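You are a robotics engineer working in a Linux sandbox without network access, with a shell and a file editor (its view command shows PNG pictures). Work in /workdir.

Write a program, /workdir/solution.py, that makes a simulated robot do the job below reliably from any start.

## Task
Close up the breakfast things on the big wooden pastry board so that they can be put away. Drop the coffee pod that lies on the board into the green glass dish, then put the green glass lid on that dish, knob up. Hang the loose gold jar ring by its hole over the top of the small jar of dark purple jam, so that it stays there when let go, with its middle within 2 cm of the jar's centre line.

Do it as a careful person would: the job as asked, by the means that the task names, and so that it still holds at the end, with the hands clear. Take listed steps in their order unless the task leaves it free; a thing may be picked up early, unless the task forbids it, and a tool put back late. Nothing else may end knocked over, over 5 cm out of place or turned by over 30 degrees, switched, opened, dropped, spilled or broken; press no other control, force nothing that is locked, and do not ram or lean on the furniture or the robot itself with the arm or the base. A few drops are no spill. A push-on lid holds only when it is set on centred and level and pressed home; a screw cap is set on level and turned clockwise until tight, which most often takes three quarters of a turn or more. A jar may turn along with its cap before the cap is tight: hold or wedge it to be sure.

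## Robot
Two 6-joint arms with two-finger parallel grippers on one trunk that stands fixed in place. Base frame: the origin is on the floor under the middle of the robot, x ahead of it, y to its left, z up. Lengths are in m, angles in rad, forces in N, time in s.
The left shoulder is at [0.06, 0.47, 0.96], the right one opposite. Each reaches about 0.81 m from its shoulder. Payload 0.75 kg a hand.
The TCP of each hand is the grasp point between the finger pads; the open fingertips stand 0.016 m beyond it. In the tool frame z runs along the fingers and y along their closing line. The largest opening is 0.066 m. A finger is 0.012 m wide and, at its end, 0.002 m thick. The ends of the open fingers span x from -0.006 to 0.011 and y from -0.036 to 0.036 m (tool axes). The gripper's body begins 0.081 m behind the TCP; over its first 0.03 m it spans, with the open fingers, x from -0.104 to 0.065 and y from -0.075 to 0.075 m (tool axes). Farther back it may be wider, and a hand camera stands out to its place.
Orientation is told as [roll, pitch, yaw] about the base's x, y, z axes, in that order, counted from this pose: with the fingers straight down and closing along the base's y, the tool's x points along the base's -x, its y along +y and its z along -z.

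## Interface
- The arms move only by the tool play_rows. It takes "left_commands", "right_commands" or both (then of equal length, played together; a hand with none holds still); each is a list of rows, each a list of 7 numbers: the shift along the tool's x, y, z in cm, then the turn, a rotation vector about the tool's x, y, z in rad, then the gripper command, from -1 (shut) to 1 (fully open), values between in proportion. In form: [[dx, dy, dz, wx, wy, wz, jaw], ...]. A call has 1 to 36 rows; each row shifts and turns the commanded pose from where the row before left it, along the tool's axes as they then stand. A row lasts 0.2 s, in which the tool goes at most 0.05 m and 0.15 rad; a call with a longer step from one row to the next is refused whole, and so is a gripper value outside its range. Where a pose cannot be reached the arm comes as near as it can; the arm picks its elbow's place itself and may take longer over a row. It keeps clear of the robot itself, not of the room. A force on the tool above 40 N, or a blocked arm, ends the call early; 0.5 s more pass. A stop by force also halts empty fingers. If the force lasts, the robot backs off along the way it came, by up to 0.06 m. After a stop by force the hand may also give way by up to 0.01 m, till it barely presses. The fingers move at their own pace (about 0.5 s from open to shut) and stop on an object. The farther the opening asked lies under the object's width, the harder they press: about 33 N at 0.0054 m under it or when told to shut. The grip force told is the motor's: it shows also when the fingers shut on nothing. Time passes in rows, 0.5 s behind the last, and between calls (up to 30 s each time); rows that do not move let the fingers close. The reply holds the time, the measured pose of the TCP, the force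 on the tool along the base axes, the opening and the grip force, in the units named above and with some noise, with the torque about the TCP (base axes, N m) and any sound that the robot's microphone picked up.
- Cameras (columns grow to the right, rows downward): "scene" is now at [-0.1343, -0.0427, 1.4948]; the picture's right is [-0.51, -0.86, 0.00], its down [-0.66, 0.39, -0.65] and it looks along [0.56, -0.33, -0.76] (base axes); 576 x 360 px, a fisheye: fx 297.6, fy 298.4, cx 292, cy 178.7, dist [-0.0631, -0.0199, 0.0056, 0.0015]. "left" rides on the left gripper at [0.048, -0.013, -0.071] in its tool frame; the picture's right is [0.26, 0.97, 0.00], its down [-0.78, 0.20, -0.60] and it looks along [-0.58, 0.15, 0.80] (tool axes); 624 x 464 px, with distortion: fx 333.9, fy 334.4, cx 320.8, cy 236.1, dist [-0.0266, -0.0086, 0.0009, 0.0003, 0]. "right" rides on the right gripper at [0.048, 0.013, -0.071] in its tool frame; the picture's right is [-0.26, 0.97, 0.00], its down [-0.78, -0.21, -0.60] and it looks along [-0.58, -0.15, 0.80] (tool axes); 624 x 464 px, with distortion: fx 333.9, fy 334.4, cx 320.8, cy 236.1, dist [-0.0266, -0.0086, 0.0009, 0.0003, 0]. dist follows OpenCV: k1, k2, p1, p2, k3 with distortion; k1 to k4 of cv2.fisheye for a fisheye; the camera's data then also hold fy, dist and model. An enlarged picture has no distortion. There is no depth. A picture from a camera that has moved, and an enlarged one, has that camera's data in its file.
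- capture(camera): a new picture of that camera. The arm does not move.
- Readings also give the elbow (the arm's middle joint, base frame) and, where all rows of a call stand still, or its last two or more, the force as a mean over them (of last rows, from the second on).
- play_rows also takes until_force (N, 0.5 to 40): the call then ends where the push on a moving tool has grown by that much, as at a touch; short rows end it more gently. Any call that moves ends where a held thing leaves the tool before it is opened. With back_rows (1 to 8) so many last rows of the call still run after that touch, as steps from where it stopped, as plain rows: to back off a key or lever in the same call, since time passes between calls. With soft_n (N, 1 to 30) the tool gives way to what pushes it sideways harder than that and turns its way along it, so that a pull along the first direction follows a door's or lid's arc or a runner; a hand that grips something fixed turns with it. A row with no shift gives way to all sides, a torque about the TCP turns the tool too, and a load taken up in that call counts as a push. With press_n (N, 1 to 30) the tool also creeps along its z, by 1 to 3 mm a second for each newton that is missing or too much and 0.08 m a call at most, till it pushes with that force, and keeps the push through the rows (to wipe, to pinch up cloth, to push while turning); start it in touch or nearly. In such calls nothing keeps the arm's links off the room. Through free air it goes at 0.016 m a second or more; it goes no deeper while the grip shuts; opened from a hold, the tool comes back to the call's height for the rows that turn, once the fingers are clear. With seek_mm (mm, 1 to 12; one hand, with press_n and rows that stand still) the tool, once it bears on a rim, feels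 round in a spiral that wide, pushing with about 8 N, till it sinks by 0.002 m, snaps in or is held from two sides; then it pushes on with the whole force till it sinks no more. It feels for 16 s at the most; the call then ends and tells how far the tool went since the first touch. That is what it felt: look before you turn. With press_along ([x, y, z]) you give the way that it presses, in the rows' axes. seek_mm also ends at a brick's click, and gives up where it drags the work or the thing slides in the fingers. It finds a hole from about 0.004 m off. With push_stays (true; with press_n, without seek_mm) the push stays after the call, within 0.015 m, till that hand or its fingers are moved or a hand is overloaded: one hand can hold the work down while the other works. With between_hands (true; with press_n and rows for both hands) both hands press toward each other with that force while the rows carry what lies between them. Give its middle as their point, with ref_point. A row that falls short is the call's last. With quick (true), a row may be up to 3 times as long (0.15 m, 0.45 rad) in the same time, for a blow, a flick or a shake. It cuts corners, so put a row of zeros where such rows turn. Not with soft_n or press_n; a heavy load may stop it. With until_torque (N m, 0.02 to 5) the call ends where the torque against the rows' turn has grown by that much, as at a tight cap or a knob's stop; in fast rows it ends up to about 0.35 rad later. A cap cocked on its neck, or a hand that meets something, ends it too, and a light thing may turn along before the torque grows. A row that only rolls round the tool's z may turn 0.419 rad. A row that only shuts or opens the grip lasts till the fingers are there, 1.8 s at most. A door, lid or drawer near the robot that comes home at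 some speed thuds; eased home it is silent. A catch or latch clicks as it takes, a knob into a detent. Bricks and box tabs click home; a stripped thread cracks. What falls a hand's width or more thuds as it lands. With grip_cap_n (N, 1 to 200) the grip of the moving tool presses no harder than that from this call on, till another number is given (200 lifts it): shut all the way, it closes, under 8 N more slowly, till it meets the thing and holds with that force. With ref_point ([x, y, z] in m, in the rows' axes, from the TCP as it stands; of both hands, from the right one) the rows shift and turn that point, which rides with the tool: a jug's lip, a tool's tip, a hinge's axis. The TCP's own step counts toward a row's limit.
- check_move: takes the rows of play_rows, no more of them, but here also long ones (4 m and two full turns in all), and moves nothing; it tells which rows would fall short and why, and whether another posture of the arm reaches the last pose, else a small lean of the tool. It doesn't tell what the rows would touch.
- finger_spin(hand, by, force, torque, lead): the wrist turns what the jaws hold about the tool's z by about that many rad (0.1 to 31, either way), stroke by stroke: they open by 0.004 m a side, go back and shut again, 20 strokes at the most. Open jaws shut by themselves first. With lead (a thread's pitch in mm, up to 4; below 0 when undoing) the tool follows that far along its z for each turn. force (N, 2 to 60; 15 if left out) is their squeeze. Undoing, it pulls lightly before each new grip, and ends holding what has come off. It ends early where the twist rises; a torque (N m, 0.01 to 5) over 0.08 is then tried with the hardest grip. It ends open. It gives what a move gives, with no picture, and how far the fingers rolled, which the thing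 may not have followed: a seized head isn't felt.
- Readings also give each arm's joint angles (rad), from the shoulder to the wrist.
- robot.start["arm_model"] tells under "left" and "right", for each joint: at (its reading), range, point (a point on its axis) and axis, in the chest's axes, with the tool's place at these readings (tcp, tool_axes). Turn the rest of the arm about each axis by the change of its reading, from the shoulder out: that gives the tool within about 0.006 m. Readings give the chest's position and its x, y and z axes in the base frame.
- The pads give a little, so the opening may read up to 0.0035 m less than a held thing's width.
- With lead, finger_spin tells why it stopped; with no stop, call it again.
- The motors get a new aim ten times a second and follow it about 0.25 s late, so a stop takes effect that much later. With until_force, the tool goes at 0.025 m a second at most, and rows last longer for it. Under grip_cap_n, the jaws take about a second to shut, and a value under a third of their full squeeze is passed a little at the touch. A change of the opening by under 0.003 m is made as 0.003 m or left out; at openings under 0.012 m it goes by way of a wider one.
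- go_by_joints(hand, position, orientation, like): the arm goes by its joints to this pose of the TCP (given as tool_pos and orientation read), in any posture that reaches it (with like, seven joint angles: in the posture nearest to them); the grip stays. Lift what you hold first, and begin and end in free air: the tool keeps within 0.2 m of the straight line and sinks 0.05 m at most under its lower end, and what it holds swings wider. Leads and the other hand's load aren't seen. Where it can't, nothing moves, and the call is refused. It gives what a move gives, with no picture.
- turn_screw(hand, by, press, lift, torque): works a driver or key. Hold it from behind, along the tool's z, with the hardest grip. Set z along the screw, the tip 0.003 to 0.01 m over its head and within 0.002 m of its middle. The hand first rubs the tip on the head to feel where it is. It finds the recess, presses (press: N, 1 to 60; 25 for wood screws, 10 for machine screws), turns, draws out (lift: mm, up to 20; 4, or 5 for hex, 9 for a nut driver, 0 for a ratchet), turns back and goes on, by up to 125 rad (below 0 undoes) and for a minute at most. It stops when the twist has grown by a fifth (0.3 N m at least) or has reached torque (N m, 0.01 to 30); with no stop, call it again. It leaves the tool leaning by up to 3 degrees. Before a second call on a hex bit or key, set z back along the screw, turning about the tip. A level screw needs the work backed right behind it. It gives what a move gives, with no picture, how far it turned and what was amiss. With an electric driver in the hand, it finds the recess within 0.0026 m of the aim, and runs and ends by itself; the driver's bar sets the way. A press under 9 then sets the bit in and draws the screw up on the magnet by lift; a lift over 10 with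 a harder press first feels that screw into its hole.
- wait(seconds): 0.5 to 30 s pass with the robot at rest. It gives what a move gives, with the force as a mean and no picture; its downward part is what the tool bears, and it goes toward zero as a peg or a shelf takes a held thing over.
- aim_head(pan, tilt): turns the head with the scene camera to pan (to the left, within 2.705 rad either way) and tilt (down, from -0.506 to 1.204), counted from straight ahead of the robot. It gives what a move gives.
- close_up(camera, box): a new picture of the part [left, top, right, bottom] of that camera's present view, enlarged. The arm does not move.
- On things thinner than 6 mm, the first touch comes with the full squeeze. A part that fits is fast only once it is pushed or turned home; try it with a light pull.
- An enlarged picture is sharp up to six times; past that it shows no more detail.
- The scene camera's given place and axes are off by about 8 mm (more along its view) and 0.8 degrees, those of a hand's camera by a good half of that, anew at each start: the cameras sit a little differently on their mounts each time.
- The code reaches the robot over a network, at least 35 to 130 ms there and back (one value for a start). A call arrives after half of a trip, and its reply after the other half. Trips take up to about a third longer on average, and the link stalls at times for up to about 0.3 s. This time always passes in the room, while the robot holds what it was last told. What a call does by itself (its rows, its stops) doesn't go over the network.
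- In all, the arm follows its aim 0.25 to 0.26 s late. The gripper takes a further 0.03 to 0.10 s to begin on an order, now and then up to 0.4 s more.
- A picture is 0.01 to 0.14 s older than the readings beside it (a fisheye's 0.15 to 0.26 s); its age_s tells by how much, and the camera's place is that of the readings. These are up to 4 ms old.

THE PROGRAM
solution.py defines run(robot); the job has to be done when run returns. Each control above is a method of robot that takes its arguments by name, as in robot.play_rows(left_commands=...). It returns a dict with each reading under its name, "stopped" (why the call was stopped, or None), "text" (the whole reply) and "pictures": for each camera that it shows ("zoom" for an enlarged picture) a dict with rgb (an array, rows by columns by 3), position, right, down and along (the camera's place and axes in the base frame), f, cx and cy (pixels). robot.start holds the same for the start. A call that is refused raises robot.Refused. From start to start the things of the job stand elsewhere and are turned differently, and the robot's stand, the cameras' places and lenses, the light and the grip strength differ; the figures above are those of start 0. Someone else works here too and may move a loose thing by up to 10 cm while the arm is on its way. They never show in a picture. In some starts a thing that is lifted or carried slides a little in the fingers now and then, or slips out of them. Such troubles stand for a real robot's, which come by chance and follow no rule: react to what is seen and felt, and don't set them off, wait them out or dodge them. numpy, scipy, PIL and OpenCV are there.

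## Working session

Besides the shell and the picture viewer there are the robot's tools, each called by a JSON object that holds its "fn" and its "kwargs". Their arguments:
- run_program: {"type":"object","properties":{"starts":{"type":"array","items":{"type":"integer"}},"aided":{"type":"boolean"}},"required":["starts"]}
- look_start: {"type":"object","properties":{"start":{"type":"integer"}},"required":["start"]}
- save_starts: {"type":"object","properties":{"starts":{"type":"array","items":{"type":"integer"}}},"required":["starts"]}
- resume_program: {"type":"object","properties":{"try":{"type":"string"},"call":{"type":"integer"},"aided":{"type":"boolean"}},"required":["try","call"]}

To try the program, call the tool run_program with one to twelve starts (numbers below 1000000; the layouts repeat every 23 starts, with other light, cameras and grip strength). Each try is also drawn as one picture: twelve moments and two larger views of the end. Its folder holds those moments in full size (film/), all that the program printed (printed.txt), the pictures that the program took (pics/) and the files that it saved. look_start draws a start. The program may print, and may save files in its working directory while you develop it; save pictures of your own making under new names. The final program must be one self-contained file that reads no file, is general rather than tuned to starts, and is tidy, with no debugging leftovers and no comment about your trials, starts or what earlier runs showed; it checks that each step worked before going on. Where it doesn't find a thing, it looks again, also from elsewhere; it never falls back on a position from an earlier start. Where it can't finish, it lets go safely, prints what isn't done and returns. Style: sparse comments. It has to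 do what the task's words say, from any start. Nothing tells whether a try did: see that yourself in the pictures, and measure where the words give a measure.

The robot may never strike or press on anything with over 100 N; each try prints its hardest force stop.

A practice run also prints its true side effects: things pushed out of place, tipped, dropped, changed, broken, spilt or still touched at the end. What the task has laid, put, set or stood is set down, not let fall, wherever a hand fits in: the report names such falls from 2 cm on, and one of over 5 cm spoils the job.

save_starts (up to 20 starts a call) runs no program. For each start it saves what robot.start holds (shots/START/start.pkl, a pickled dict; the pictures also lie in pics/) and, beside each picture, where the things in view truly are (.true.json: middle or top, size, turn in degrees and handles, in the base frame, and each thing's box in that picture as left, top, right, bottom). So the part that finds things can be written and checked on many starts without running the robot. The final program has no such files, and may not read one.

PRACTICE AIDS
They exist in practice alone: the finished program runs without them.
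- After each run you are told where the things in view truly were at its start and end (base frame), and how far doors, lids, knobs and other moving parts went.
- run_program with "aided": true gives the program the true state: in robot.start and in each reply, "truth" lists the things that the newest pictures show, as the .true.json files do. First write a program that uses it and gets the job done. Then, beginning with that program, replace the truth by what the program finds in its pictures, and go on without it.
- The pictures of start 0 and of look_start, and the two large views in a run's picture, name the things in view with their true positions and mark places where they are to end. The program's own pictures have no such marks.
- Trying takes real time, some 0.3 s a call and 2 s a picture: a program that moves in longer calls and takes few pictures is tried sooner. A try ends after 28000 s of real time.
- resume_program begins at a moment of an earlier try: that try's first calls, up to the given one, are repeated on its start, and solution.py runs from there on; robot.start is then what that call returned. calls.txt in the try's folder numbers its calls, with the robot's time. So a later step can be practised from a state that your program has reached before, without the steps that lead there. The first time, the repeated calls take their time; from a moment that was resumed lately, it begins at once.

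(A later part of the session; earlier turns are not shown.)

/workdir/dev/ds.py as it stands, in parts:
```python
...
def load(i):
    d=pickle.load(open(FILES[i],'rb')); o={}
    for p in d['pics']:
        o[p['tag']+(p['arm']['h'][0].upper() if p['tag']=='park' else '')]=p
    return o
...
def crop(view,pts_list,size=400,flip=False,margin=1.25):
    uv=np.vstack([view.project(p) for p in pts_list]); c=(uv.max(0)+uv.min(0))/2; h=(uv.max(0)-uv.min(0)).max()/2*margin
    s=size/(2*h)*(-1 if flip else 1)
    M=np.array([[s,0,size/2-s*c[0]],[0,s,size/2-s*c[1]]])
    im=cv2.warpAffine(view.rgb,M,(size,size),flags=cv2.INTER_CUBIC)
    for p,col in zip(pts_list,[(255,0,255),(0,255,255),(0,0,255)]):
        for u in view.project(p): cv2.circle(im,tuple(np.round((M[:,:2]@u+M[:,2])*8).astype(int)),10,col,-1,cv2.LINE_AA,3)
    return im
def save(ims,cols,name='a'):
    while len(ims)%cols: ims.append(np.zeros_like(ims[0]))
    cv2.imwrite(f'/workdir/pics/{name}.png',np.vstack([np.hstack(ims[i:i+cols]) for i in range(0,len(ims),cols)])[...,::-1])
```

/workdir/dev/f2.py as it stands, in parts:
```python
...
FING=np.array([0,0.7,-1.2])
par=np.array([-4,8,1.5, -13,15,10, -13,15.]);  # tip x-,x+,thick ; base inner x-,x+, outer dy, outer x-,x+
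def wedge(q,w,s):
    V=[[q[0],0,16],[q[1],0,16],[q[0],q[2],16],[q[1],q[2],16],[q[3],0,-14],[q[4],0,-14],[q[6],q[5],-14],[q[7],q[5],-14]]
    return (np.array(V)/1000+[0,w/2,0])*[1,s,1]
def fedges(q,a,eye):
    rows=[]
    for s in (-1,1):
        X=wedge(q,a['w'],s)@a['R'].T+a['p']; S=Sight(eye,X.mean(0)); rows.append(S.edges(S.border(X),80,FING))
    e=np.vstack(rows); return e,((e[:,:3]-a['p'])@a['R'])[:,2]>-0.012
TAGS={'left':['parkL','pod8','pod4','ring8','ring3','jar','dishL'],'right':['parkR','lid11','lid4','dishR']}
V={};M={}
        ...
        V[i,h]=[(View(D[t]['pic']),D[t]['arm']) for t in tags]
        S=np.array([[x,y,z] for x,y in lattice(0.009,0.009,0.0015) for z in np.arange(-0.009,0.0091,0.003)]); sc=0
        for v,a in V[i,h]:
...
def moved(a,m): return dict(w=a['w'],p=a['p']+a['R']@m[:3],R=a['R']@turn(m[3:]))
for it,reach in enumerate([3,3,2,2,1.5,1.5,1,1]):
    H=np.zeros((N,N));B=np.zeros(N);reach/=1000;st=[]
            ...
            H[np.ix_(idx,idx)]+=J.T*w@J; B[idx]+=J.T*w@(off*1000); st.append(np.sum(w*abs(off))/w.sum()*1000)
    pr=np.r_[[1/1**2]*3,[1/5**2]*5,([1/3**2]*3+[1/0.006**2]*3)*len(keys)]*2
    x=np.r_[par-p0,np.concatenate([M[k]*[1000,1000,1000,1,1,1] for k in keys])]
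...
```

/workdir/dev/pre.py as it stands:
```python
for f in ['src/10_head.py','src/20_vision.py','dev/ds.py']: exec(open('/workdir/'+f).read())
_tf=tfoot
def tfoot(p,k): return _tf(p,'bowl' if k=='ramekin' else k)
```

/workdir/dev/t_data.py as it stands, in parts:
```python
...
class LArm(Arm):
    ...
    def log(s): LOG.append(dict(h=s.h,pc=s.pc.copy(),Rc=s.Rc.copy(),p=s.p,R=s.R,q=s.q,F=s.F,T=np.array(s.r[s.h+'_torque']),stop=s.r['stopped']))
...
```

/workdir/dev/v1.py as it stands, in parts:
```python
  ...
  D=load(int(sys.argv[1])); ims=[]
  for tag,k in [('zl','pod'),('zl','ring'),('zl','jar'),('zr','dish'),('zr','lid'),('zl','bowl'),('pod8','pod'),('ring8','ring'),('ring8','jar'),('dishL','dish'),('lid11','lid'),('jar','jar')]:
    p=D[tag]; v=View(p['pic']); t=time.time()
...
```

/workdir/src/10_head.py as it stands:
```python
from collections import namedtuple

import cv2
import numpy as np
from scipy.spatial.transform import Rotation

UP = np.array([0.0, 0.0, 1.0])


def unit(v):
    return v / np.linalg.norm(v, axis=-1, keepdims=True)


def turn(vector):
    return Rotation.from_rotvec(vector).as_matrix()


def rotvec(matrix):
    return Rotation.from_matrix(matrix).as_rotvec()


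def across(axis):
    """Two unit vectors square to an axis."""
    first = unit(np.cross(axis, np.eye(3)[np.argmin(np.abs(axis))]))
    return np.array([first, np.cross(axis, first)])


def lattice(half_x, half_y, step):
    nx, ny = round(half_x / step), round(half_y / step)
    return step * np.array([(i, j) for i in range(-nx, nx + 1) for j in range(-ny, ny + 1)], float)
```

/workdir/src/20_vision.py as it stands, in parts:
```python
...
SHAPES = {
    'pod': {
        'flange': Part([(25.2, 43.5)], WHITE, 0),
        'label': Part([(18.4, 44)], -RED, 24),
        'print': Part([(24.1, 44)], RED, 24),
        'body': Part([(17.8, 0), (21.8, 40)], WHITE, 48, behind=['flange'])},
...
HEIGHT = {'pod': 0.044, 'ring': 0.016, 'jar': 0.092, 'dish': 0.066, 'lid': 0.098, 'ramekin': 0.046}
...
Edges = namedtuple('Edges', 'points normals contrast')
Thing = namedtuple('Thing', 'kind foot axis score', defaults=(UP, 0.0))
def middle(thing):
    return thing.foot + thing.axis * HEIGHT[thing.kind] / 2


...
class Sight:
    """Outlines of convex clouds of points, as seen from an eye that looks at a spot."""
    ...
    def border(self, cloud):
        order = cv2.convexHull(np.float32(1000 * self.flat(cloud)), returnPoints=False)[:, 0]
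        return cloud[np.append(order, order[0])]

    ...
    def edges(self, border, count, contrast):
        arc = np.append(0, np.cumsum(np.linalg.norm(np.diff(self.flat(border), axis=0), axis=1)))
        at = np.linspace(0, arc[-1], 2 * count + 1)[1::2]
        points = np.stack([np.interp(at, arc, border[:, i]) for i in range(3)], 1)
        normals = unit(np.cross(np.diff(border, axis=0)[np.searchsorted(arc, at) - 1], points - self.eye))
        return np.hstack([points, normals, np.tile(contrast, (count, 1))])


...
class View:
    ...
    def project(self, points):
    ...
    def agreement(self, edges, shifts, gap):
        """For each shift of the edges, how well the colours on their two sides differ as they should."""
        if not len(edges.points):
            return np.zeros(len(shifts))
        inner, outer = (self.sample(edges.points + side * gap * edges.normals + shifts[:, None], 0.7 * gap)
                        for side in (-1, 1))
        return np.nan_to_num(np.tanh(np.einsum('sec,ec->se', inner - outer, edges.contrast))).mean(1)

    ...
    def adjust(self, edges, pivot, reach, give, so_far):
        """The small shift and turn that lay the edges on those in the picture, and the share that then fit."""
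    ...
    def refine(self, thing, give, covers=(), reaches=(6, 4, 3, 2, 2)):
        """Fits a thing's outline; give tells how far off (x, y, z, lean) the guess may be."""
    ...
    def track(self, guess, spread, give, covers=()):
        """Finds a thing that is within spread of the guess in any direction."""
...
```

View /workdir/pics/a.png

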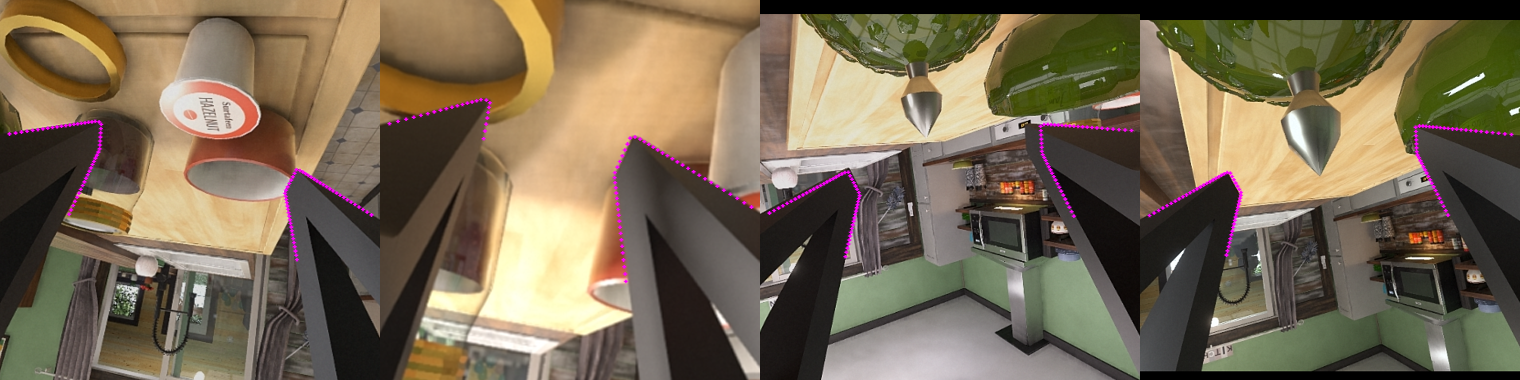

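```bash
cd /workdir; python3 - <<'EOF'
import pickle,json,numpy as np
d=pickle.load(open('shots/0/start.pkl','rb'))
print({k:v for k,v in d['arm_model']['left'].items()}); print([k for k in d])
for i in range(23):
    import glob
    T={}
    for f in glob.glob(f'shots/{i}/pics/*.true.json'):
        for t in json.load(open(f))['things']: T[t['name']]=t
    print(i,T['candy dish']['centre'][:2],end='; ')
EOF
grep -h -o "commanded pose[^.]*\." -r runs/*/printed.txt runs/*/calls.txt | sort | uniq -c | head; head -c 900 runs/014_start9/calls.txt
```

```text
{'at': [-0.00017, -0.2988, 0.0, 1.44793, -0.00052, 2.00172, -0.00157], 'range': [[-3.05433, 3.05433], [-1.81514, 1.22173], [0.0, 0.0], [0.03491, 3.10669], [-3.05433, 3.05433], [-1.8326, 2.19911], [-3.05433, 3.05433]], 'point': [[0.06, 0.47, -0.0481], [0.06, 0.47, 0.0], [0.06, 0.47, 0.0], [0.0286, 0.47, 0.3042], [0.2111, 0.47, 0.3861], [0.3023, 0.47, 0.427], [0.3014, 0.4701, 0.3223]], 'axis': [[0.0, 0.0, -1.0], [-0.0002, 1.0, 0.0], [0.0, 0.0, 0.0], [-0.0002, 1.0, 0.0], [-0.9124, -0.0002, -0.4093], [-0.0004, 1.0, 0.0005], [0.0092, -0.0005, 1.0]], 'slides': [False, False, False, False, False, False, False], 'tcp': [0.3006, 0.4701, 0.2273], 'tool_axes': [[-1.0, 0.0003, 0.0084], [0.0003, 1.0, 0.0005], [-0.0084, 0.0005, -1.0]]}
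['stopped', 'text', 'time', 'left_tool_pos', 'left_orientation', 'left_force', 'left_torque', 'left_gripper_width', 'left_finger_force', 'left_joint angles', 'left_elbow', 'right_tool_pos', 'right_orientation', 'right_force', 'right_torque', 'right_gripper_width', 'right_finger_force', 'right_joint angles', 'right_elbow', 'chest position', 'chest axes', 'head pan, tilt', 'pictures', 'arm_model']
0 [0.505, -0.085]; 1 [0.441, -0.085]; 2 [0.4, -0.085]; 3 [0.461, 0.015]; 4 [0.479, -0.085]; 5 [0.4, -0.035]; 6 [0.409, 0.015]; 7 [0.414, -0.085]; 8 [0.477, 0.015]; 9 [0.495, -0.035]; 10 [0.42, -0.085]; 11 [0.509, -0.035]; 12 [0.575, 0.006]; 13 [0.494, -0.035]; 14 [0.515, -0.035]; 15 [0.523, -0.085]; 16 [0.483, -0.035]; 17 [0.484, -0.085]; 18 [0.514, -0.035]; 19 [0.575, -0.061]; 20 [0.501, -0.085]; 21 [0.525, -0.035]; 22 [0.471, 0.015]; 1 1.4 s aim_head
2 1.4 s capture
3 3.4 s go_by_joints
4 4.4 s play_rows
5 5.3 s play_rows
6 5.4 s capture
7 7.2 s play_rows
8 7.9 s play_rows
9 8.0 s capture
10 9.9 s play_rows
11 10.0 s capture
12 11.6 s play_rows
13 11.6 s capture
14 14.5 s play_rows
15 15.2 s play_rows
16 15.3 s capture
17 15.3 s close_up
18 16.7 s play_rows
19 16.8 s capture
20 18.1 s play_rows
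21 18.1 s capture
22 18.1 s close_up
23 19.6 s play_rows
24 19.6 s capture
25 21.0 s play_rows
26 21.0 s capture
27 22.9 s go_by_joints
28 25.2 s go_by_joints
29 26.1 s play_rows
30 26.2 s capture
31 28.1 s play_rows
32 28.9 s play_rows
33 29.0 s capture
34 29.0 s close_up
35 30.2 s play_rows
36 30.2 s capture
37 32.8 s play_rows
38 32.9 s capture
39 36.4 s play_rows
40 37.6 s play_rows
41 37.6 s capture
42 37.7 s close_up
43 37.8 s capture
44 38.5 s play_rows
45 39.3 s play_rows
46 39.4 s capture
47 40.1 s play_rows
48 40.9 s
```

```bash
cd /workdir; cat > src/30_arm.py <<'EOF'
JOINTS = [0, 1, 3, 4, 5, 6]
TOOL_DOWN = np.diag([-1.0, 1.0, -1.0])
OPEN = 0.066

Pose = namedtuple('Pose', 'pos rot')


class Setback(Exception):
    """A step did not go as planned and has to be begun again."""


def facing(tilt, heading):
    """Tool axes with the fingers tilted forward from straight down, closing along a level line."""
    return Rotation.from_euler('xyz', [0, -tilt, heading]).as_matrix() @ TOOL_DOWN


def difference(start, end):
    return np.append(end.pos - start.pos, rotvec(end.rot @ start.rot.T))


def between(start, end, stride, swing=0.1):
    """Poses along the straight way from start (left out) to end."""
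    gap = difference(start, end)
    count = int(max(np.linalg.norm(gap[:3]) / stride, np.linalg.norm(gap[3:]) / swing)) + 1
    return [Pose(start.pos + t * gap[:3], turn(t * gap[3:]) @ start.rot) for t in np.arange(1, count + 1) / count]


class Arm:
    """One arm. Its joints stick, so each is commanded ahead of its goal by a lead that is learnt while moving."""

    def __init__(self, robot, side):
        self.robot, self.side = robot, side
        self.model = {k: np.array(v) for k, v in robot.start['arm_model'][side].items()}
        self.chest = np.array(robot.start['chest position'])
        self.shoulder = self.chest + self.model['point'][1]
        self.learnt = np.zeros((2, 6))
        self.opening = OPEN
        self.read(robot.start)
        self.aim = self.pose

    def read(self, reply):
        rot = Rotation.from_euler('xyz', reply[self.side + '_orientation']).as_matrix() @ TOOL_DOWN
        self.pose = Pose(np.array(reply[self.side + '_tool_pos']), rot)
        self.joints = np.array(reply[self.side + '_joint angles'])[JOINTS]
        self.width = reply[self.side + '_gripper_width']
        self.squeeze = reply[self.side + '_finger_force']
        if reply['stopped']:
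            self.aim = self.pose
            raise Setback(f'the {self.side} arm was stopped: {reply["stopped"]}')

    def forward(self, joints):
        rot, pos, axes, pivots = np.eye(3), self.chest, [], []
        for j, angle in zip(JOINTS, joints):
            axis, point = self.model['axis'][j], self.model['point'][j]
            axes.append(rot @ axis)
            pivots.append(rot @ point + pos)
            rot = rot @ turn(axis * (angle - self.model['at'][j]))
            pos = pivots[-1] - rot @ point
        pose = Pose(rot @ self.model['tcp'] + pos, rot @ self.model['tool_axes'].T)
        return pose, np.hstack([np.cross(axes, pose.pos - pivots), axes]).T

    def inverse(self, pose, joints):
        for _ in range(30):
            reached, jacobian = self.forward(joints)
            step = np.linalg.solve(jacobian.T @ jacobian + 1e-5 * np.eye(6), jacobian.T @ difference(reached, pose))
            joints = joints + step / max(1, np.abs(step).max() / 0.3)
            if np.abs(step).max() < 1e-4:
                break
        return joints

    def wrist(self, pose):
        return pose.pos - 0.2 * pose.rot[:, 2] - self.shoulder

    def leads(self, pose):
        """Lead of each joint when it turns up (first row) and down."""
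        shoulder = -0.04 - 0.122 * (np.hypot(*self.wrist(pose)[:2]) - 0.45)
        return self.learnt + [[0.004, 0, 0.003, 0.003, 0.008, 0.005],
                              [-0.003, min(shoulder, -0.01), -0.022, -0.007, -0.008, -0.005]]

    def play(self, poses, **options):
        rows, jaw = [], float(np.clip(2 * self.opening / OPEN - 1, -1, 1))
        for goal in poses:
            for pose in between(self.aim, goal, 0.045, 0.14):
                shift, spin = difference(self.aim, pose).reshape(2, 3) @ self.aim.rot
                rows.append([*(100 * shift).tolist(), *spin.tolist(), jaw])
                self.aim = pose
        for first in range(0, len(rows), 36):
            self.read(self.robot.play_rows(**{self.side + '_commands': rows[first:first + 36]}, **options))

    def glide(self, poses, stride=0.02, learn=True):
        """Goes straight from pose to pose."""
        slip = difference(self.forward(self.joints)[0], self.pose)

        def solve(pose, joints):
            return self.inverse(Pose(pose.pos - slip[:3], turn(-slip[3:]) @ pose.rot), joints)

        joints = anchor = self.joints
        lead = solve(self.aim, joints) - joints
        way, aims = np.zeros(6), []
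        for start, end in zip([self.pose] + poses, poses):
            for pose in between(start, end, stride):
                joints = solve(pose, joints)
                moving = np.abs(joints - anchor) > [0.0006, 0.0006, 0.001, 0.0015, 0.0015, 0.003]
                way, anchor = np.where(moving, np.sign(joints - anchor), way), np.where(moving, joints, anchor)
                lead = np.select([way > 0, way < 0], self.leads(pose), lead)
                aim = self.forward(joints + lead)[0]
                aims.append(Pose(aim.pos + slip[:3], turn(slip[3:]) @ aim.rot))
        self.play(aims + aims[-1:])
        if learn:
            surplus = solve(self.aim, self.joints) - self.joints - self.leads(self.pose)
            self.learnt = np.clip(self.learnt + surplus * [way > 0, way < 0], -0.04, 0.04)

    def settle(self, pose, tolerance=0.001, stride=0.01):
        for _ in range(5):
            self.glide([pose], stride)
            gap = difference(self.pose, pose)
            if np.linalg.norm(gap[:3]) < tolerance and np.linalg.norm(gap[3:]) < 0.03:
                break

    def swing(self, pose):
        """Goes by the joints through free air; this also makes the commanded pose known again."""
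        orientation = Rotation.from_matrix(pose.rot @ TOOL_DOWN).as_euler('xyz')
        self.aim = pose
        self.read(self.robot.go_by_joints(hand=self.side, position=pose.pos.tolist(), orientation=orientation.tolist()))

    def grip(self, opening, **options):
        self.opening = opening
        self.play([self.aim], **options)


EOF
cat > dev/t_move.py <<'EOF'
np.set_printoptions(precision=1,suppress=True,linewidth=200)
def run(robot):
    L=Arm(robot,'left'); A=Arm(robot,'right'); rng=np.random.default_rng(0)
    A.swing(Pose(np.array([0.3,-0.47,1.16]),facing(0,0))); L.swing(Pose(np.array([0.3,0.47,1.16]),facing(0,0)))
    for P in [Pose(np.array([0.42,0.15,1.10]),facing(0.6,-0.4)),Pose(np.array([0.64,0.08,1.10]),facing(1.1,-0.6))]:
        L.glide([P],0.04); print('far',difference(P,L.pose)*1000, np.linalg.norm(L.wrist(P)), L.joints)
        for s in [0,0.03,0.03,0.01,0.01,0.003,0.003,0.002]:
            d=unit(rng.normal(size=3))*s; T=Pose(P.pos+d,P.rot); out=[]
            for k in range(3):
                L.glide([T],0.01); out.append(str((L.pose.pos-T.pos)*1000))
            print(s,d*1000,' '.join(out),(difference(T,L.pose)[3:]*1000).round())
        p=L.pose.pos; L.read(robot.wait(seconds=2)); print('creep',(L.pose.pos-p)*1000, (L.learnt*1000).round().tolist())
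EOF
cat src/10_head.py src/30_arm.py dev/t_move.py > solution.py
```

```text
(no output)
```

{"fn": "run_program", "kwargs": {"starts": [9]}}

```text
start 9: the program ran to its end; ended at 62 s after 54 calls; force stops 0; side effects: none; picture: runs/017_start9/film.png
truly, at the start (base frame, m): coffee pod middle [0.475, 0.185, 0.956], turned 0.0 degrees; candy dish middle [0.495, -0.035, 0.967], turned 0.0 degrees; candy dish lid middle [0.495, -0.185, 0.983], turned 0.0 degrees; jar ring middle [0.477, 0.09, 0.942], turned 0.0 degrees; preserve jar middle [0.57, 0.08, 0.98], turned 0.0 degrees; ramekin middle [0.565, 0.195, 0.957], turned 0.0 degrees
truly, at the end (base frame, m): coffee pod middle [0.475, 0.185, 0.956], turned 0.0 degrees; candy dish middle [0.495, -0.035, 0.967], turned 0.0 degrees; candy dish lid middle [0.495, -0.185, 0.983], turned 0.0 degrees; jar ring middle [0.477, 0.09, 0.942], turned 0.0 degrees; preserve jar middle [0.57, 0.08, 0.98], turned 0.0 degrees; ramekin middle [0.565, 0.195, 0.957], turned 0.0 degrees; pastry board middle [0.815, 0.002, 0.922], turned -2.0 degrees; island top drawer middle [0.73, 0.021, 0.744], slid to 0.0 (shut 0.0, open 0.41)
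truly, parts that move: island top drawer slides from 0 (shut) to 410 (open) mm: 0 at the start, 0 to 0 on the way, 0 at the end
far [ 0.  -0.7  1.7 -3.8 -0.6  1.7] 0.4844778502261807 [ 0.8  0.1  1.5 -0.3  1.1  0.5]
0 [ 0. -0.  0.] [ 0.3  0.2 -1.8] [-0.4  0.8 -1.4] [ 0.3 -0.2  0.1] [-1.  4.  5.]
0.03 [  4.8 -24.5  16.6] [ 1.  -0.2 -0.7] [-0.  -0.6  0.5] [-0.7 -0.7  1.6] [-2. -4. -3.]
0.03 [ 22.2  16.2 -12. ] [ 1.  -0.5 -1. ] [ 0.5  1.  -0.7] [1.3 0.3 0.8] [ 4. -4.  5.]
0.01 [-9.  -4.4  0.3] [0.8 0.4 1.9] [-0.3  0.5  1.5] [-0.2  0.1 -0.1] [ 0.  1. -0.]
0.01 [-8.8 -0.8 -4.7] [ 1.  -1.3  0.3] [-1.3 -1.1 -1. ] [-0.   0.1  0. ] [-3. -5. -1.]
0.003 [-2.3 -1.7 -1. ] [-0.4  0.1 -0.7] [ 0.7 -0.6 -0. ] [-0.1 -0.1  0.5] [-6.  1.  2.]
0.003 [ 1.1  2.8 -0.3] [-0.4 -0.1 -0.1] [0.6 0.4 0.8] [ 0.1 -0.4  0.1] [-1.  2. -2.]
0.002 [ 1.8 -0.9  0.5] [-1.6  1.2 -1.2] [ 1.  -0.3  1.2] [ 1.  -0.3 -1.1] [-4. -1.  4.]
creep [-0.1  0.   0.2] [[-2.0, -7.0, 2.0, -8.0, -2.0, -4.0], [3.0, -5.0, 11.0, 2.0, 1.0, 5.0]]
far [-1.8 -0.6 -3.6 11.5  2.9 -2.9] 0.5695052105258072 [ 0.6  0.6  0.9  0.   0.5 -0. ]
0 [ 0.  0. -0.] [ 0.8 -0.4  2. ] [-0.3  0.6  1.1] [ 0.3  0.1 -1.9] [11.  1. -3.]
0.03 [-26.3 -13.    6.3] [ 0.8 -1.7  1. ] [-0.2  0.9 -1. ] [0.5 0.7 1.1] [-5.  0. -1.]
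0.03 [-29.   -6.   -4.6] [-1.1 -0.3  1. ] [1.  0.9 1.5] [ 0.3  0.2 -2.4] [13. -3. -3.]
0.01 [7.9 3.1 5.2] [ 0.2  0.6 -1.1] [ 0.5  0.1 -0.1] [-0.5 -0.9  1. ] [-7. -2. -9.]
0.01 [-6.4 -1.3  7.6] [ 0.1 -0.5  0.6] [1.4 2.8 0.6] [-0.6  0.3  0.1] [1. 2. 3.]
0.003 [ 1.8 -1.5  1.8] [-1.4 -1.6 -0.2] [0.2 0.1 0.2] [-0.3  1.5 -0. ] [ 0.  2. -3.]
0.003 [2.6 1.5 0.5] [ 0.6  0.  -0.2] [-0.5  1.  -2.3] [-0.3 -0.7 -0.4] [ 2.  1. -4.]
0.002 [-0.3  1.2  1.6] [1.4 1.5 0.2] [ 0.3  0.2 -0.5] [ 0.3  0.3 -0.5] [1. 2. 0.]
creep [0. 0. 0.] [[-1.0, -7.0, -3.0, -5.0, -8.0, 1.0], [-0.0, -2.0, 4.0, 3.0, 1.0, 8.0]]
```

```bash
cd /workdir; python3 - <<'EOF'
s=open('src/30_arm.py').read()
s=s.replace('''        self.learnt = np.zeros((2, 6))
        self.opening = OPEN
        self.read(robot.start)
        self.aim = self.pose
''','''        self.learnt = np.zeros((2, 6))
        self.lean = np.eye(3)
        self.opening = OPEN
        self.read(robot.start)
        self.aim = self.reading

    @property
    def pose(self):
        """The reading, turned by the lean that the hand's camera has shown it to have."""
        return Pose(self.reading.pos, self.lean @ self.reading.rot)
''')
s=s.replace("self.pose = Pose(np.array(reply[self.side + '_tool_pos']), rot)","self.reading = Pose(np.array(reply[self.side + '_tool_pos']), rot)")
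s=s.replace("            self.aim = self.pose\n            raise","            self.aim = self.reading\n            raise")
s=s.replace("slip = difference(self.forward(self.joints)[0], self.pose)","poses = [Pose(pose.pos, self.lean.T @ pose.rot) for pose in poses]\n        slip = difference(self.forward(self.joints)[0], self.reading)")
s=s.replace("zip([self.pose] + poses, poses)","zip([self.reading] + poses, poses)")
s=s.replace("self.learnt + surplus * [way","self.learnt + 0.7 * surplus * [way")
s=s.replace("tolerance=0.001,","tolerance=0.0012,")
open('src/30_arm.py','w').write(s)
EOF
cat > src/40_hand.py <<'EOF'
# Cross-sections (z, x from, x to, thickness) of a finger and boxes (x, y, z ranges) of the gripper, in mm.
FINGER = [(16, -1.7, 8.1, 1.5), (-14, -7.2, 15, 13.7), (-50, -30, 30, 25), (-80, -30, 30, 25)]
BODY = [(-22, 30, -75, 75, -105, -80), (-35, 35, -35, 35, -200, -105), (-125, -30, -22, 22, -140, -90)]
CAMERA = {'left': (40, 66, -28, -2, -100, -69), 'right': (40, 66, 2, 28, -100, -69)}
FINGER_CONTRAST = np.array([0, 0.7, -1.2])
BLEND = np.array([[1, 0], [2 / 3, 1 / 3], [1 / 3, 2 / 3], [0, 1]])
FILLING = np.kron(np.kron(BLEND, BLEND), BLEND)


def placed(points, pose):
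    return points @ pose.rot.T + pose.pos


def backed(pose, distance):
    return Pose(pose.pos - distance * pose.rot[:, 2], pose.rot)


def raised(pose, height):
    return Pose(pose.pos + height * UP, pose.rot)


def finger_blocks(opening):
    return [np.array([(x, side * (500 * opening + y), z) for z, *xs, thick in ends for x in xs for y in (0, thick)]) / 1000
            for ends in zip(FINGER, FINGER[1:]) for side in (-1, 1)]


class Hand(Arm):
    """An arm with its gripper and camera. bias is its frame's shift from that of the scene camera."""

    def __init__(self, robot, side):
        super().__init__(robot, side)
        self.home = Pose(np.array([0.3, self.shoulder[1], 1.16]), facing(0, 0))
        self.bias = np.zeros(3)
        self.mounts = []
        self.held = None

    def blocks(self, opening):
        boxes = [np.array([(x, y, z) for x in b[:2] for y in b[2:4] for z in b[4:]]) / 1000
                 for b in BODY + [CAMERA[self.side]]]
        return finger_blocks(opening) + boxes

    def cloud(self, opening):
        return np.vstack([FILLING @ block for block in self.blocks(opening)])

    def scene_covers(self):
        return [placed(block, self.pose) - self.bias for block in self.blocks(self.width)]

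    def finger_covers(self):
        return [placed(block, self.pose) for block in finger_blocks(self.width)[:4]]

    def hold(self, thing):
        """Notes how a thing, given in this hand's frame, sits in the fingers."""
        self.held = thing._replace(foot=(thing.foot - self.pose.pos) @ self.pose.rot, axis=thing.axis @ self.pose.rot)

    def load(self, pose=None):
        pose = pose or self.pose
        return self.held._replace(foot=placed(self.held.foot, pose), axis=pose.rot @ self.held.axis)

    def finger_edges(self, eye, shift):
        rows = []
        for block in finger_blocks(self.width)[:2]:
            corners = placed(block, self.reading) + shift
            sight = Sight(eye, corners.mean(0))
            rows.append(sight.edges(sight.border(corners), 80, FINGER_CONTRAST))
        rows = np.vstack(rows)
        near_tip = (rows[:, :3] - shift - self.reading.pos) @ self.reading.rot[:, 2] > -0.012
        return Edges(*np.split(rows[near_tip], 3, axis=1))

    def measure_mount(self, view):
        """Finds from the fingertips' outline how far the camera sits from its given place."""
        rot = self.reading.rot
        grid = np.array([(x, y, z) for x, y in lattice(0.0105, 0.0105, 0.0015) for z in np.arange(-4, 5) * 0.003])
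        scores = view.agreement(self.finger_edges(view.eye, 0), grid @ rot.T, 0.0015)
        shift = rot @ grid[np.argmax(scores)]
        for reach in (0.002, 0.0015, 0.001):
            step, score = view.adjust(self.finger_edges(view.eye, shift), self.reading.pos, reach,
                                      (0.005, 0.005, 0.005, 0.001), np.zeros(6))
            shift = shift + step[:3]
        if score > 0.4:
            self.mounts.append(shift @ rot)
        return score

    def look(self):
        view = View(self.robot.capture(camera=self.side)['pictures'][self.side])
        if self.held is None and self.width > 0.02:
            self.measure_mount(view)
        mount = self.reading.rot @ np.median(self.mounts or [np.zeros(3)], axis=0)
        view.eye = self.pose.pos + self.lean @ (view.eye - mount - self.pose.pos)
        view.axes = view.axes @ self.lean.T
        return view

    def straighten(self, upright):
        """Corrects the lean by a thing that is known to stand upright, and gives that thing's corrected place."""
        fix = turn(np.cross(upright.axis, UP))
        self.lean = fix @ self.lean
        centre = self.pose.pos + fix @ (middle(upright) - self.pose.pos)
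        return upright._replace(foot=centre - UP * HEIGHT[upright.kind] / 2, axis=UP)


EOF
cat > dev/f3.py <<'EOF'
exec(open('dev/pre.py').read())
for f in ['src/30_arm.py','src/40_hand.py']: exec(open(f).read())
M=pickle.load(open('dev/mount.pkl','rb'))
TAGS={'left':['pod8','pod4','ring8','ring3'],'right':['lid11','lid4']}
for i in range(12):
    D=load(i); out=[]
    for h,tags in TAGS.items():
        for t in tags:
            H=Hand.__new__(Hand); a=D[t]['arm']; H.reading=Pose(a['p'],a['R']); H.width=a['w']; H.mounts=[]
            sc=H.measure_mount(View(D[t]['pic']))
            out.append(f"{sc:.2f}/"+(f"{np.linalg.norm(H.mounts[0]-M[i,h][:3])*1000:.1f}" if H.mounts else '-'))
    print(i,*out)
EOF
time python3 dev/f3.py
cat > dev/v4.py <<'EOF'
exec(open('dev/pre.py').read())
E={};F={};SC={}
for i in range(12):
    D=load(i); T={};V={}
    for k in SHAPES:
        p=D['zr' if k in('dish','lid') else 'zl']; V[k]=v=View(p['pic']); T[k]=v.track(Thing(k,tfoot(p,k)),0.02,(0.02,0.02,0.02,0.005))
    z=np.median([t.foot[2] for t in T.values()])
    for k,t in T.items():
        F.setdefault(k,[]).append(t.foot[2]-z); d=t.foot-V[k].eye
        T[k]=V[k].refine(t._replace(foot=t.foot+d*(z-t.foot[2])/d[2]),(0.02,0.02,0.0002,0.005),reaches=(3,2,2))
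    err={k:t.foot-tfoot(p,k) for k,t in T.items()}; m=np.mean(list(err.values()),0)
    for k in T: E.setdefault(k,[]).append(err[k]-m); SC.setdefault(k,[]).append(T[k].score)
for k in E: print(k,'dz free',np.mean(F[k]).round(4),np.std(F[k]).round(4),'rel',np.mean(E[k],0)[:2]*1000,np.std(E[k],0)[:2]*1000,'score',np.min(SC[k]).round(2),np.max(SC[k]).round(2))
EOF
python3 dev/v4.py
```

```text
0 0.70/8.6 0.72/8.6 0.57/2.6 0.49/3.5 0.65/1.1 0.71/0.8
1 0.69/0.6 0.54/11.5 0.61/0.8 0.56/6.4 0.73/0.4 0.74/0.3
2 0.60/0.9 0.43/8.1 0.60/0.4 0.45/8.0 0.80/0.4 0.80/0.6
3 0.53/0.6 0.65/0.5 0.76/0.2 0.54/11.8 0.65/9.2 0.56/1.8
4 0.58/14.2 0.56/14.9 0.57/14.0 0.46/13.5 0.73/0.6 0.78/0.4
5 0.64/19.5 0.65/19.5 0.65/0.5 0.59/10.7 0.61/8.3 0.61/8.5
6 0.49/12.5 0.46/4.3 0.54/12.7 0.48/8.8 0.74/0.4 0.77/0.6
7 0.49/11.8 0.45/10.3 0.56/11.3 0.52/13.6 0.78/0.6 0.79/1.1
8 0.64/20.2 0.61/20.7 0.49/13.1 0.57/11.4 0.76/0.4 0.80/0.5
9 0.61/0.8 0.40/- 0.68/0.4 0.49/9.6 0.77/1.5 0.73/0.8
10 0.62/1.7 0.49/7.8 0.73/1.0 0.56/6.8 0.77/0.6 0.79/0.4
11 0.48/15.1 0.66/19.6 0.52/11.8 0.49/10.9 0.72/0.8 0.76/0.8
pod dz free 0.003 0.0026 rel [0.5578 0.3155] [2.1808 0.7893] score 0.74 0.82
ring dz free -0.0001 0.0004 rel [-2.3241  0.1901] [1.069  0.5214] score 0.75 0.8
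jar dz free 0.0004 0.0006 rel [-0.3095 -0.2901] [0.6126 0.8158] score 0.71 0.74
dish dz free -0.0146 0.0054 rel [ 3.2516 -0.5439] [4.2713 1.277 ] score 0.24 0.43
lid dz free -0.0006 0.0028 rel [-1.7786 -0.0049] [2.6949 0.8121] score 0.45 0.63
ramekin dz free 0.0001 0.0013 rel [0.6029 0.3333] [1.9676 0.5291] score 0.55 0.69
real	0m3.406s
user	0m3.263s
sys	0m0.379s
```

```bash
cd /workdir; cat > dev/f4.py <<'EOF'
exec(open('dev/pre.py').read())
for f in ['src/30_arm.py','src/40_hand.py']: exec(open(f).read())
M=pickle.load(open('dev/mount.pkl','rb'))
TAGS={'left':[['pod8'],['parkL','pod8'],['parkL','pod8','pod4']],'right':[['lid11'],['parkR','lid11'],['parkR','lid11','lid4']]}
grid = np.array([(x, y, z) for x, y in lattice(0.0105, 0.0105, 0.0015) for z in np.arange(-5, 6) * 0.002])
FINGER_CONTRAST=np.array([0,0,-1.])
def gray(x): return np.repeat(x[...,None],3,2)
VAR={'log':lambda r:gray(r[...,0]*1.),'lin':lambda r:gray(np.exp(r[...,0]/70.)*10),'clip':lambda r:gray(np.exp(np.clip(r[...,0],60,200)/60.)*10),
 'rb':lambda r:gray(np.exp(np.clip(r[...,:2].max(-1)*2.-r[...,2],50,220)/60.)*10)}
Ds=[load(i) for i in range(12)]
for name,fn in VAR.items():
  for n in range(3):
    mg=[]
    for i in range(12):
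        D=Ds[i]
        for h in TAGS:
            sc=0
            for t in TAGS[h][n]:
                H=Hand.__new__(Hand); a=D[t]['arm']; H.reading=Pose(a['p'],a['R']); H.width=a['w']
                v=View(dict(D[t]['pic'],rgb=fn(D[t]['pic']['rgb']))); sc=sc+v.agreement(H.finger_edges(v.eye,0),grid@a['R'].T,0.0008)/(n+1)
            d=np.linalg.norm(grid-M[i,h][:3],axis=1); mg.append((sc[d<0.003].max()-sc[d>0.005].max(),d[sc.argmax()]*1000))
    mg=np.array(mg); print(name,n,'margin',np.sort(mg[:,0])[:5].round(2),'err',np.sort(mg[:,1])[-5:].round(1))
EOF
time python3 dev/f4.py
```

```text
log 0 margin [-0.05 -0.04 -0.04  0.    0.01] err [ 3.1  3.1  5.3  8.5 12. ]
log 1 margin [-0.12 -0.04 -0.03 -0.01 -0.01] err [ 5.3  5.6  6.7  9.5 11.5]
log 2 margin [-0.09 -0.06  0.    0.01  0.02] err [3.  3.  3.1 5.3 8.5]
lin 0 margin [-0.12 -0.06  0.    0.01  0.04] err [ 3.1  3.2  3.4  8.5 11.5]
lin 1 margin [-0.17 -0.11 -0.01  0.04  0.05] err [ 3.   3.1  3.4  8.5 11.5]
lin 2 margin [-0.16 -0.05 -0.03  0.02  0.06] err [ 3.   3.1  5.3  8.5 11.5]
clip 0 margin [-0.15 -0.05 -0.03 -0.02  0.02] err [ 3.2  3.4  8.5 11.2 12. ]
clip 1 margin [-0.21 -0.1  -0.04  0.03  0.06] err [ 3.   3.1  3.4  8.5 11.5]
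clip 2 margin [-0.19 -0.07 -0.04  0.02  0.07] err [ 3.   3.1  5.3  8.5 11.5]
rb 0 margin [-0.15 -0.07 -0.07 -0.02  0.04] err [ 3.1  5.3  8.5 11.2 12. ]
rb 1 margin [-0.21 -0.15 -0.03  0.06  0.07] err [ 3.   3.1  5.3  6.7 11.5]
rb 2 margin [-0.19 -0.12 -0.05  0.05  0.08] err [ 3.   3.1  5.3  8.5 11.5]
real	0m29.639s
user	0m24.161s
sys	0m5.180s
```

```bash
cd /workdir; cat > dev/f5.py <<'EOF'
exec(open('dev/f4.py').read().split('for name,fn')[0])
fn=VAR['lin']; ims=[]
for i in range(12):
    D=Ds[i]
    for h in TAGS:
        sc=0
        for t in TAGS[h][2][::-1][:2]:
            H=Hand.__new__(Hand); a=D[t]['arm']; H.reading=Pose(a['p'],a['R']); H.width=a['w']
            v=View(dict(D[t]['pic'],rgb=fn(D[t]['pic']['rgb']))); sc=sc+v.agreement(H.finger_edges(v.eye,0),grid@a['R'].T,0.0008)
        g=grid[sc.argmax()]
        if np.linalg.norm(g-M[i,h][:3])>0.005:
            print(i,h,g,M[i,h]); v=View(D[t]['pic']); v.rgb=(255*(v.rgb/255.)**0.6).astype('u1')
            ims.append(crop(v,[H.finger_edges(v.eye,a['R']@x).points for x in (g,M[i,h][:3])],500,margin=1.05)[100:400])
save(ims,3)
EOF
python3 dev/f5.py
```

```text
0 left [-0.0045 -0.0045  0.    ] [-0.0018 -0.0018 -0.0063 -0.0055 -0.0001  0.0089]
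3 right [ 0.0015 -0.0015  0.006 ] [ 0.0034  0.0012 -0.0019 -0.0016  0.0002  0.0044]
4 left [ 0.0075 -0.0015 -0.006 ] [ 0.0061 -0.0022 -0.001   0.0004  0.0001 -0.0019]
```

View /workdir/pics/a.png

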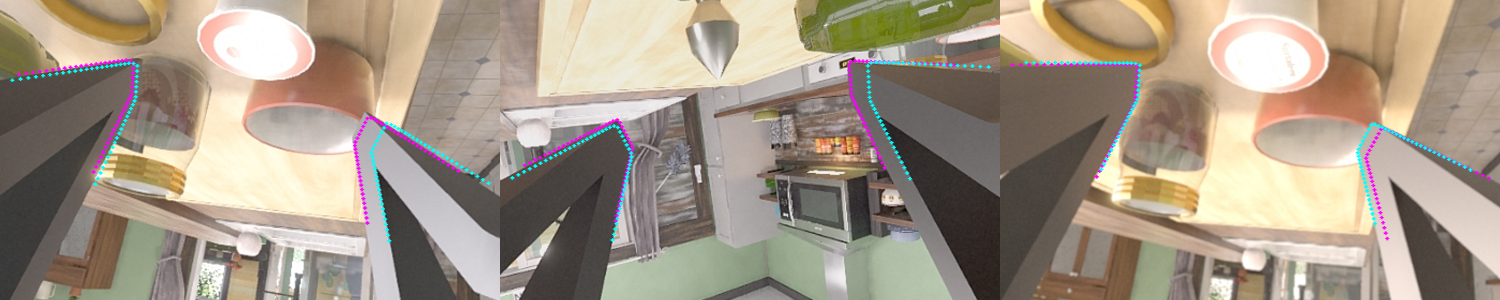

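```bash
cd /workdir; cat > dev/f6.py <<'EOF'
exec(open('dev/f4.py').read().split('for name,fn')[0])
TG={'left':['pod8','pod4','ring8'],'right':['lid11','lid4','dishR']}; ims=[];M2={}
for i in range(12):
    D=Ds[i]
    for h in TG:
        st=np.array([cv2.GaussianBlur(np.float32(D[t]['pic']['rgb']),(0,0),1) for t in TG[h]])
        ch=np.ptp(np.log(st+20),axis=0).max(-1); g=gray(np.clip(ch,0,0.6)*250)
        t=TG[h][0]; H=Hand.__new__(Hand); a=D[t]['arm']; H.reading=Pose(a['p'],a['R']); H.width=a['w']
        v=View(dict(D[t]['pic'],rgb=g)); sc=v.agreement(H.finger_edges(v.eye,0),grid@a['R'].T,0.001)
        b=grid[sc.argmax()]; d=np.linalg.norm(grid-b,axis=1)
        print(i,h,round(sc.max(),2),round(sc[d>0.005].max(),2),(b-M[i,h][:3])*1000)
        if i in (0,3,4): v.rgb=g.astype('u1'); ims.append(crop(v,[H.finger_edges(v.eye,a['R']@b).points],500,margin=1.05)[100:400])
save(ims,3)
EOF
python3 dev/f6.py | cut -c1-60 | paste - -
```

```text
0 left 0.59 0.45 [-4.1798 -2.7156 10.3431]	0 right 0.58 0.5 [-0.4196  0.6337 -1.0168]
1 left 0.62 0.46 [ 0.6416  0.191  -2.4175]	1 right 0.61 0.56 [ 0.1479 -0.3755 -3.3257]
2 left 0.62 0.46 [ 0.1927  0.4208 -1.485 ]	2 right 0.47 0.45 [-1.1552  0.6224  1.1159]
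3 left 0.67 0.54 [-0.4827 -0.8481 -0.8689]	3 right 0.56 0.46 [-1.8579 -2.7175  5.8799]
4 left 0.62 0.5 [-0.0753  0.668   0.9679]	4 right 0.71 0.58 [ 0.0315  0.6914 -2.923 ]
5 left 0.78 0.62 [-0.457  -0.1679 -0.013 ]	5 right 0.58 0.49 [-0.5695 -0.5508 -0.5924]
6 left 0.52 0.47 [ 0.5592 -0.9124 -1.8651]	6 right 0.66 0.55 [ 0.0945  0.104  -2.3091]
7 left 0.67 0.51 [ 0.8579 -0.7268 -2.6611]	7 right 0.6 0.54 [ 0.7624  1.0552 -2.7777]
8 left 0.72 0.59 [ 0.1066 -1.4489 -2.6558]	8 right 0.53 0.51 [-3.4439  1.0867  5.7078]
9 left 0.56 0.44 [ 0.1779 -0.0743  0.0673]	9 right 0.56 0.5 [ 0.5081  0.4488 -5.3998]
10 left 0.52 0.33 [ 1.0433 -0.4528 -2.8596]	10 right 0.45 0.44 [ 0.5473  0.8415 -5.6835]
11 left 0.7 0.51 [-0.2562 -0.9037 -1.1977]	11 right 0.45 0.38 [-0.4225  0.0433 -0.6576]
```

View /workdir/pics/a.png

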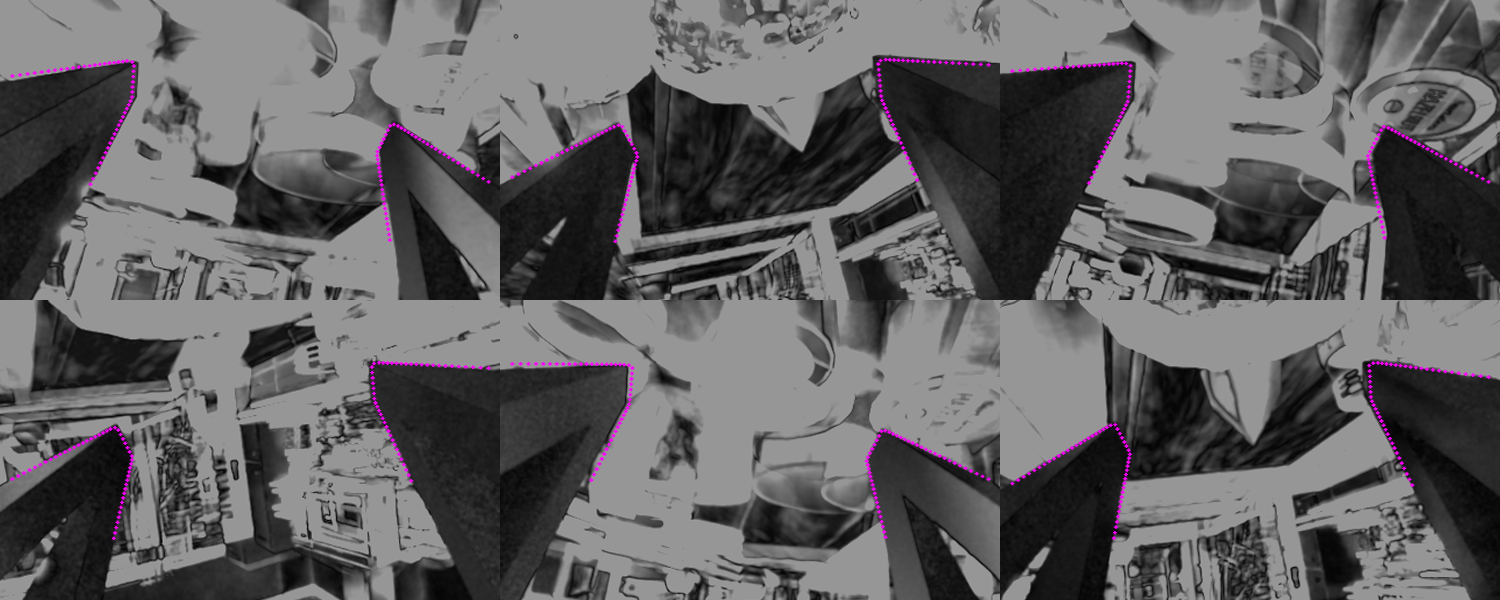

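```bash
cd /workdir; cat > dev/f7.py <<'EOF'
exec(open('dev/pre.py').read())
M=pickle.load(open('dev/mount.pkl','rb'))
p=load(5)['parkL']; v=View(p['pic']); a=p['arm']; m=M[5,'left']
from scipy.optimize import least_squares
for s,uv in [(-1,(215,243)),(1,(510,303)),(-1,(120,340)),(-1,(110,440)),(1,(545,480)),(1,(590,420))]:
    r=least_squares(lambda q:v.project((np.array([q[0],s*0.033,q[1]])+m[:3])@a['R'].T+a['p'])-np.array(uv)/1.2,[0,0]); print(s,r.x*1000)
EOF
python3 dev/f7.py
```

```text
-1 [ 1.9844 -1.4165]
1 [ 4.0455 -2.8745]
-1 [  9.6187 -37.5041]
-1 [ -3.6552 -43.6288]
1 [ -3.5098 -40.169 ]
1 [ 11.1884 -38.4366]
```

```bash
cd /workdir; python3 - <<'EOF'
s=open('dev/f2.py').read()
s=s.replace("par=np.array([-4,8,1.5, -13,15,10, -13,15.]);","par=np.array([-1.7,8.1,1.5,-7.2,15,13.7, 3,-2,-2,9,0.5]);")
s=s.replace("[q[6],q[5],-14],[q[7],q[5],-14]]","[q[3],q[5],-14],[q[4],q[5],-14]]")
s=s.replace("    e=np.vstack(rows); return e,((e[:,:3]-a['p'])@a['R'])[:,2]>-0.012","""        X=((np.array([[q[6],q[10],q[7]],[q[8],q[10],-32],[q[9],q[10],-32]])/1000+[0,a['w']/2,0])*[1,s,1])@a['R'].T+a['p']; rows.append(S.edges(S.border(X),80,[0,0,-2.5]))
    e=np.vstack(rows); return e,((e[:,:3]-a['p'])@a['R'])[:,2]>np.tile(np.repeat([-0.012,-0.03],80),2)""")
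s=s.replace("NP=8","NP=11").replace("[1/5**2]*5","[1/5**2]*8").replace("0.0015)\n        M","0.001)\n        M").replace("lattice(0.009,0.009,0.0015) for z in np.arange(-0.009,0.0091,0.003)","lattice(0.0105,0.0105,0.0015) for z in np.arange(-0.012,0.0121,0.002)").replace("[3,3,2,2,1.5,1.5,1,1]","[2,1.5,1.5,1,1,1,1]")
s=s.replace("'ring8','ring3','jar'","'ring8','jar'")
open('dev/f2.py','w').write(s)
EOF
python3 dev/f2.py | tail -4
```

```text
5 [-2.25  7.99  1.28 -7.56 14.44 12.89  1.09 -0.52 -5.01  8.93  2.09] 0.142
6 [-2.25  7.98  1.3  -7.61 14.35 13.14  1.05 -0.6  -5.05  9.01  2.1 ] 0.141
left [ 0.7 -1.1 -1.1 -4.4 -0.5  0.1] [3.7 3.1 3.4 1.8 0.9 1.6] [6.6 6.8 6.  6.4 1.9 3.1]
right [-1.4  1.2  6.5  3.1  0.4 -1.8] [3.2 2.6 4.7 1.  0.9 2.2] [ 7.2  3.9 14.3  4.7  1.6  4.4]
```

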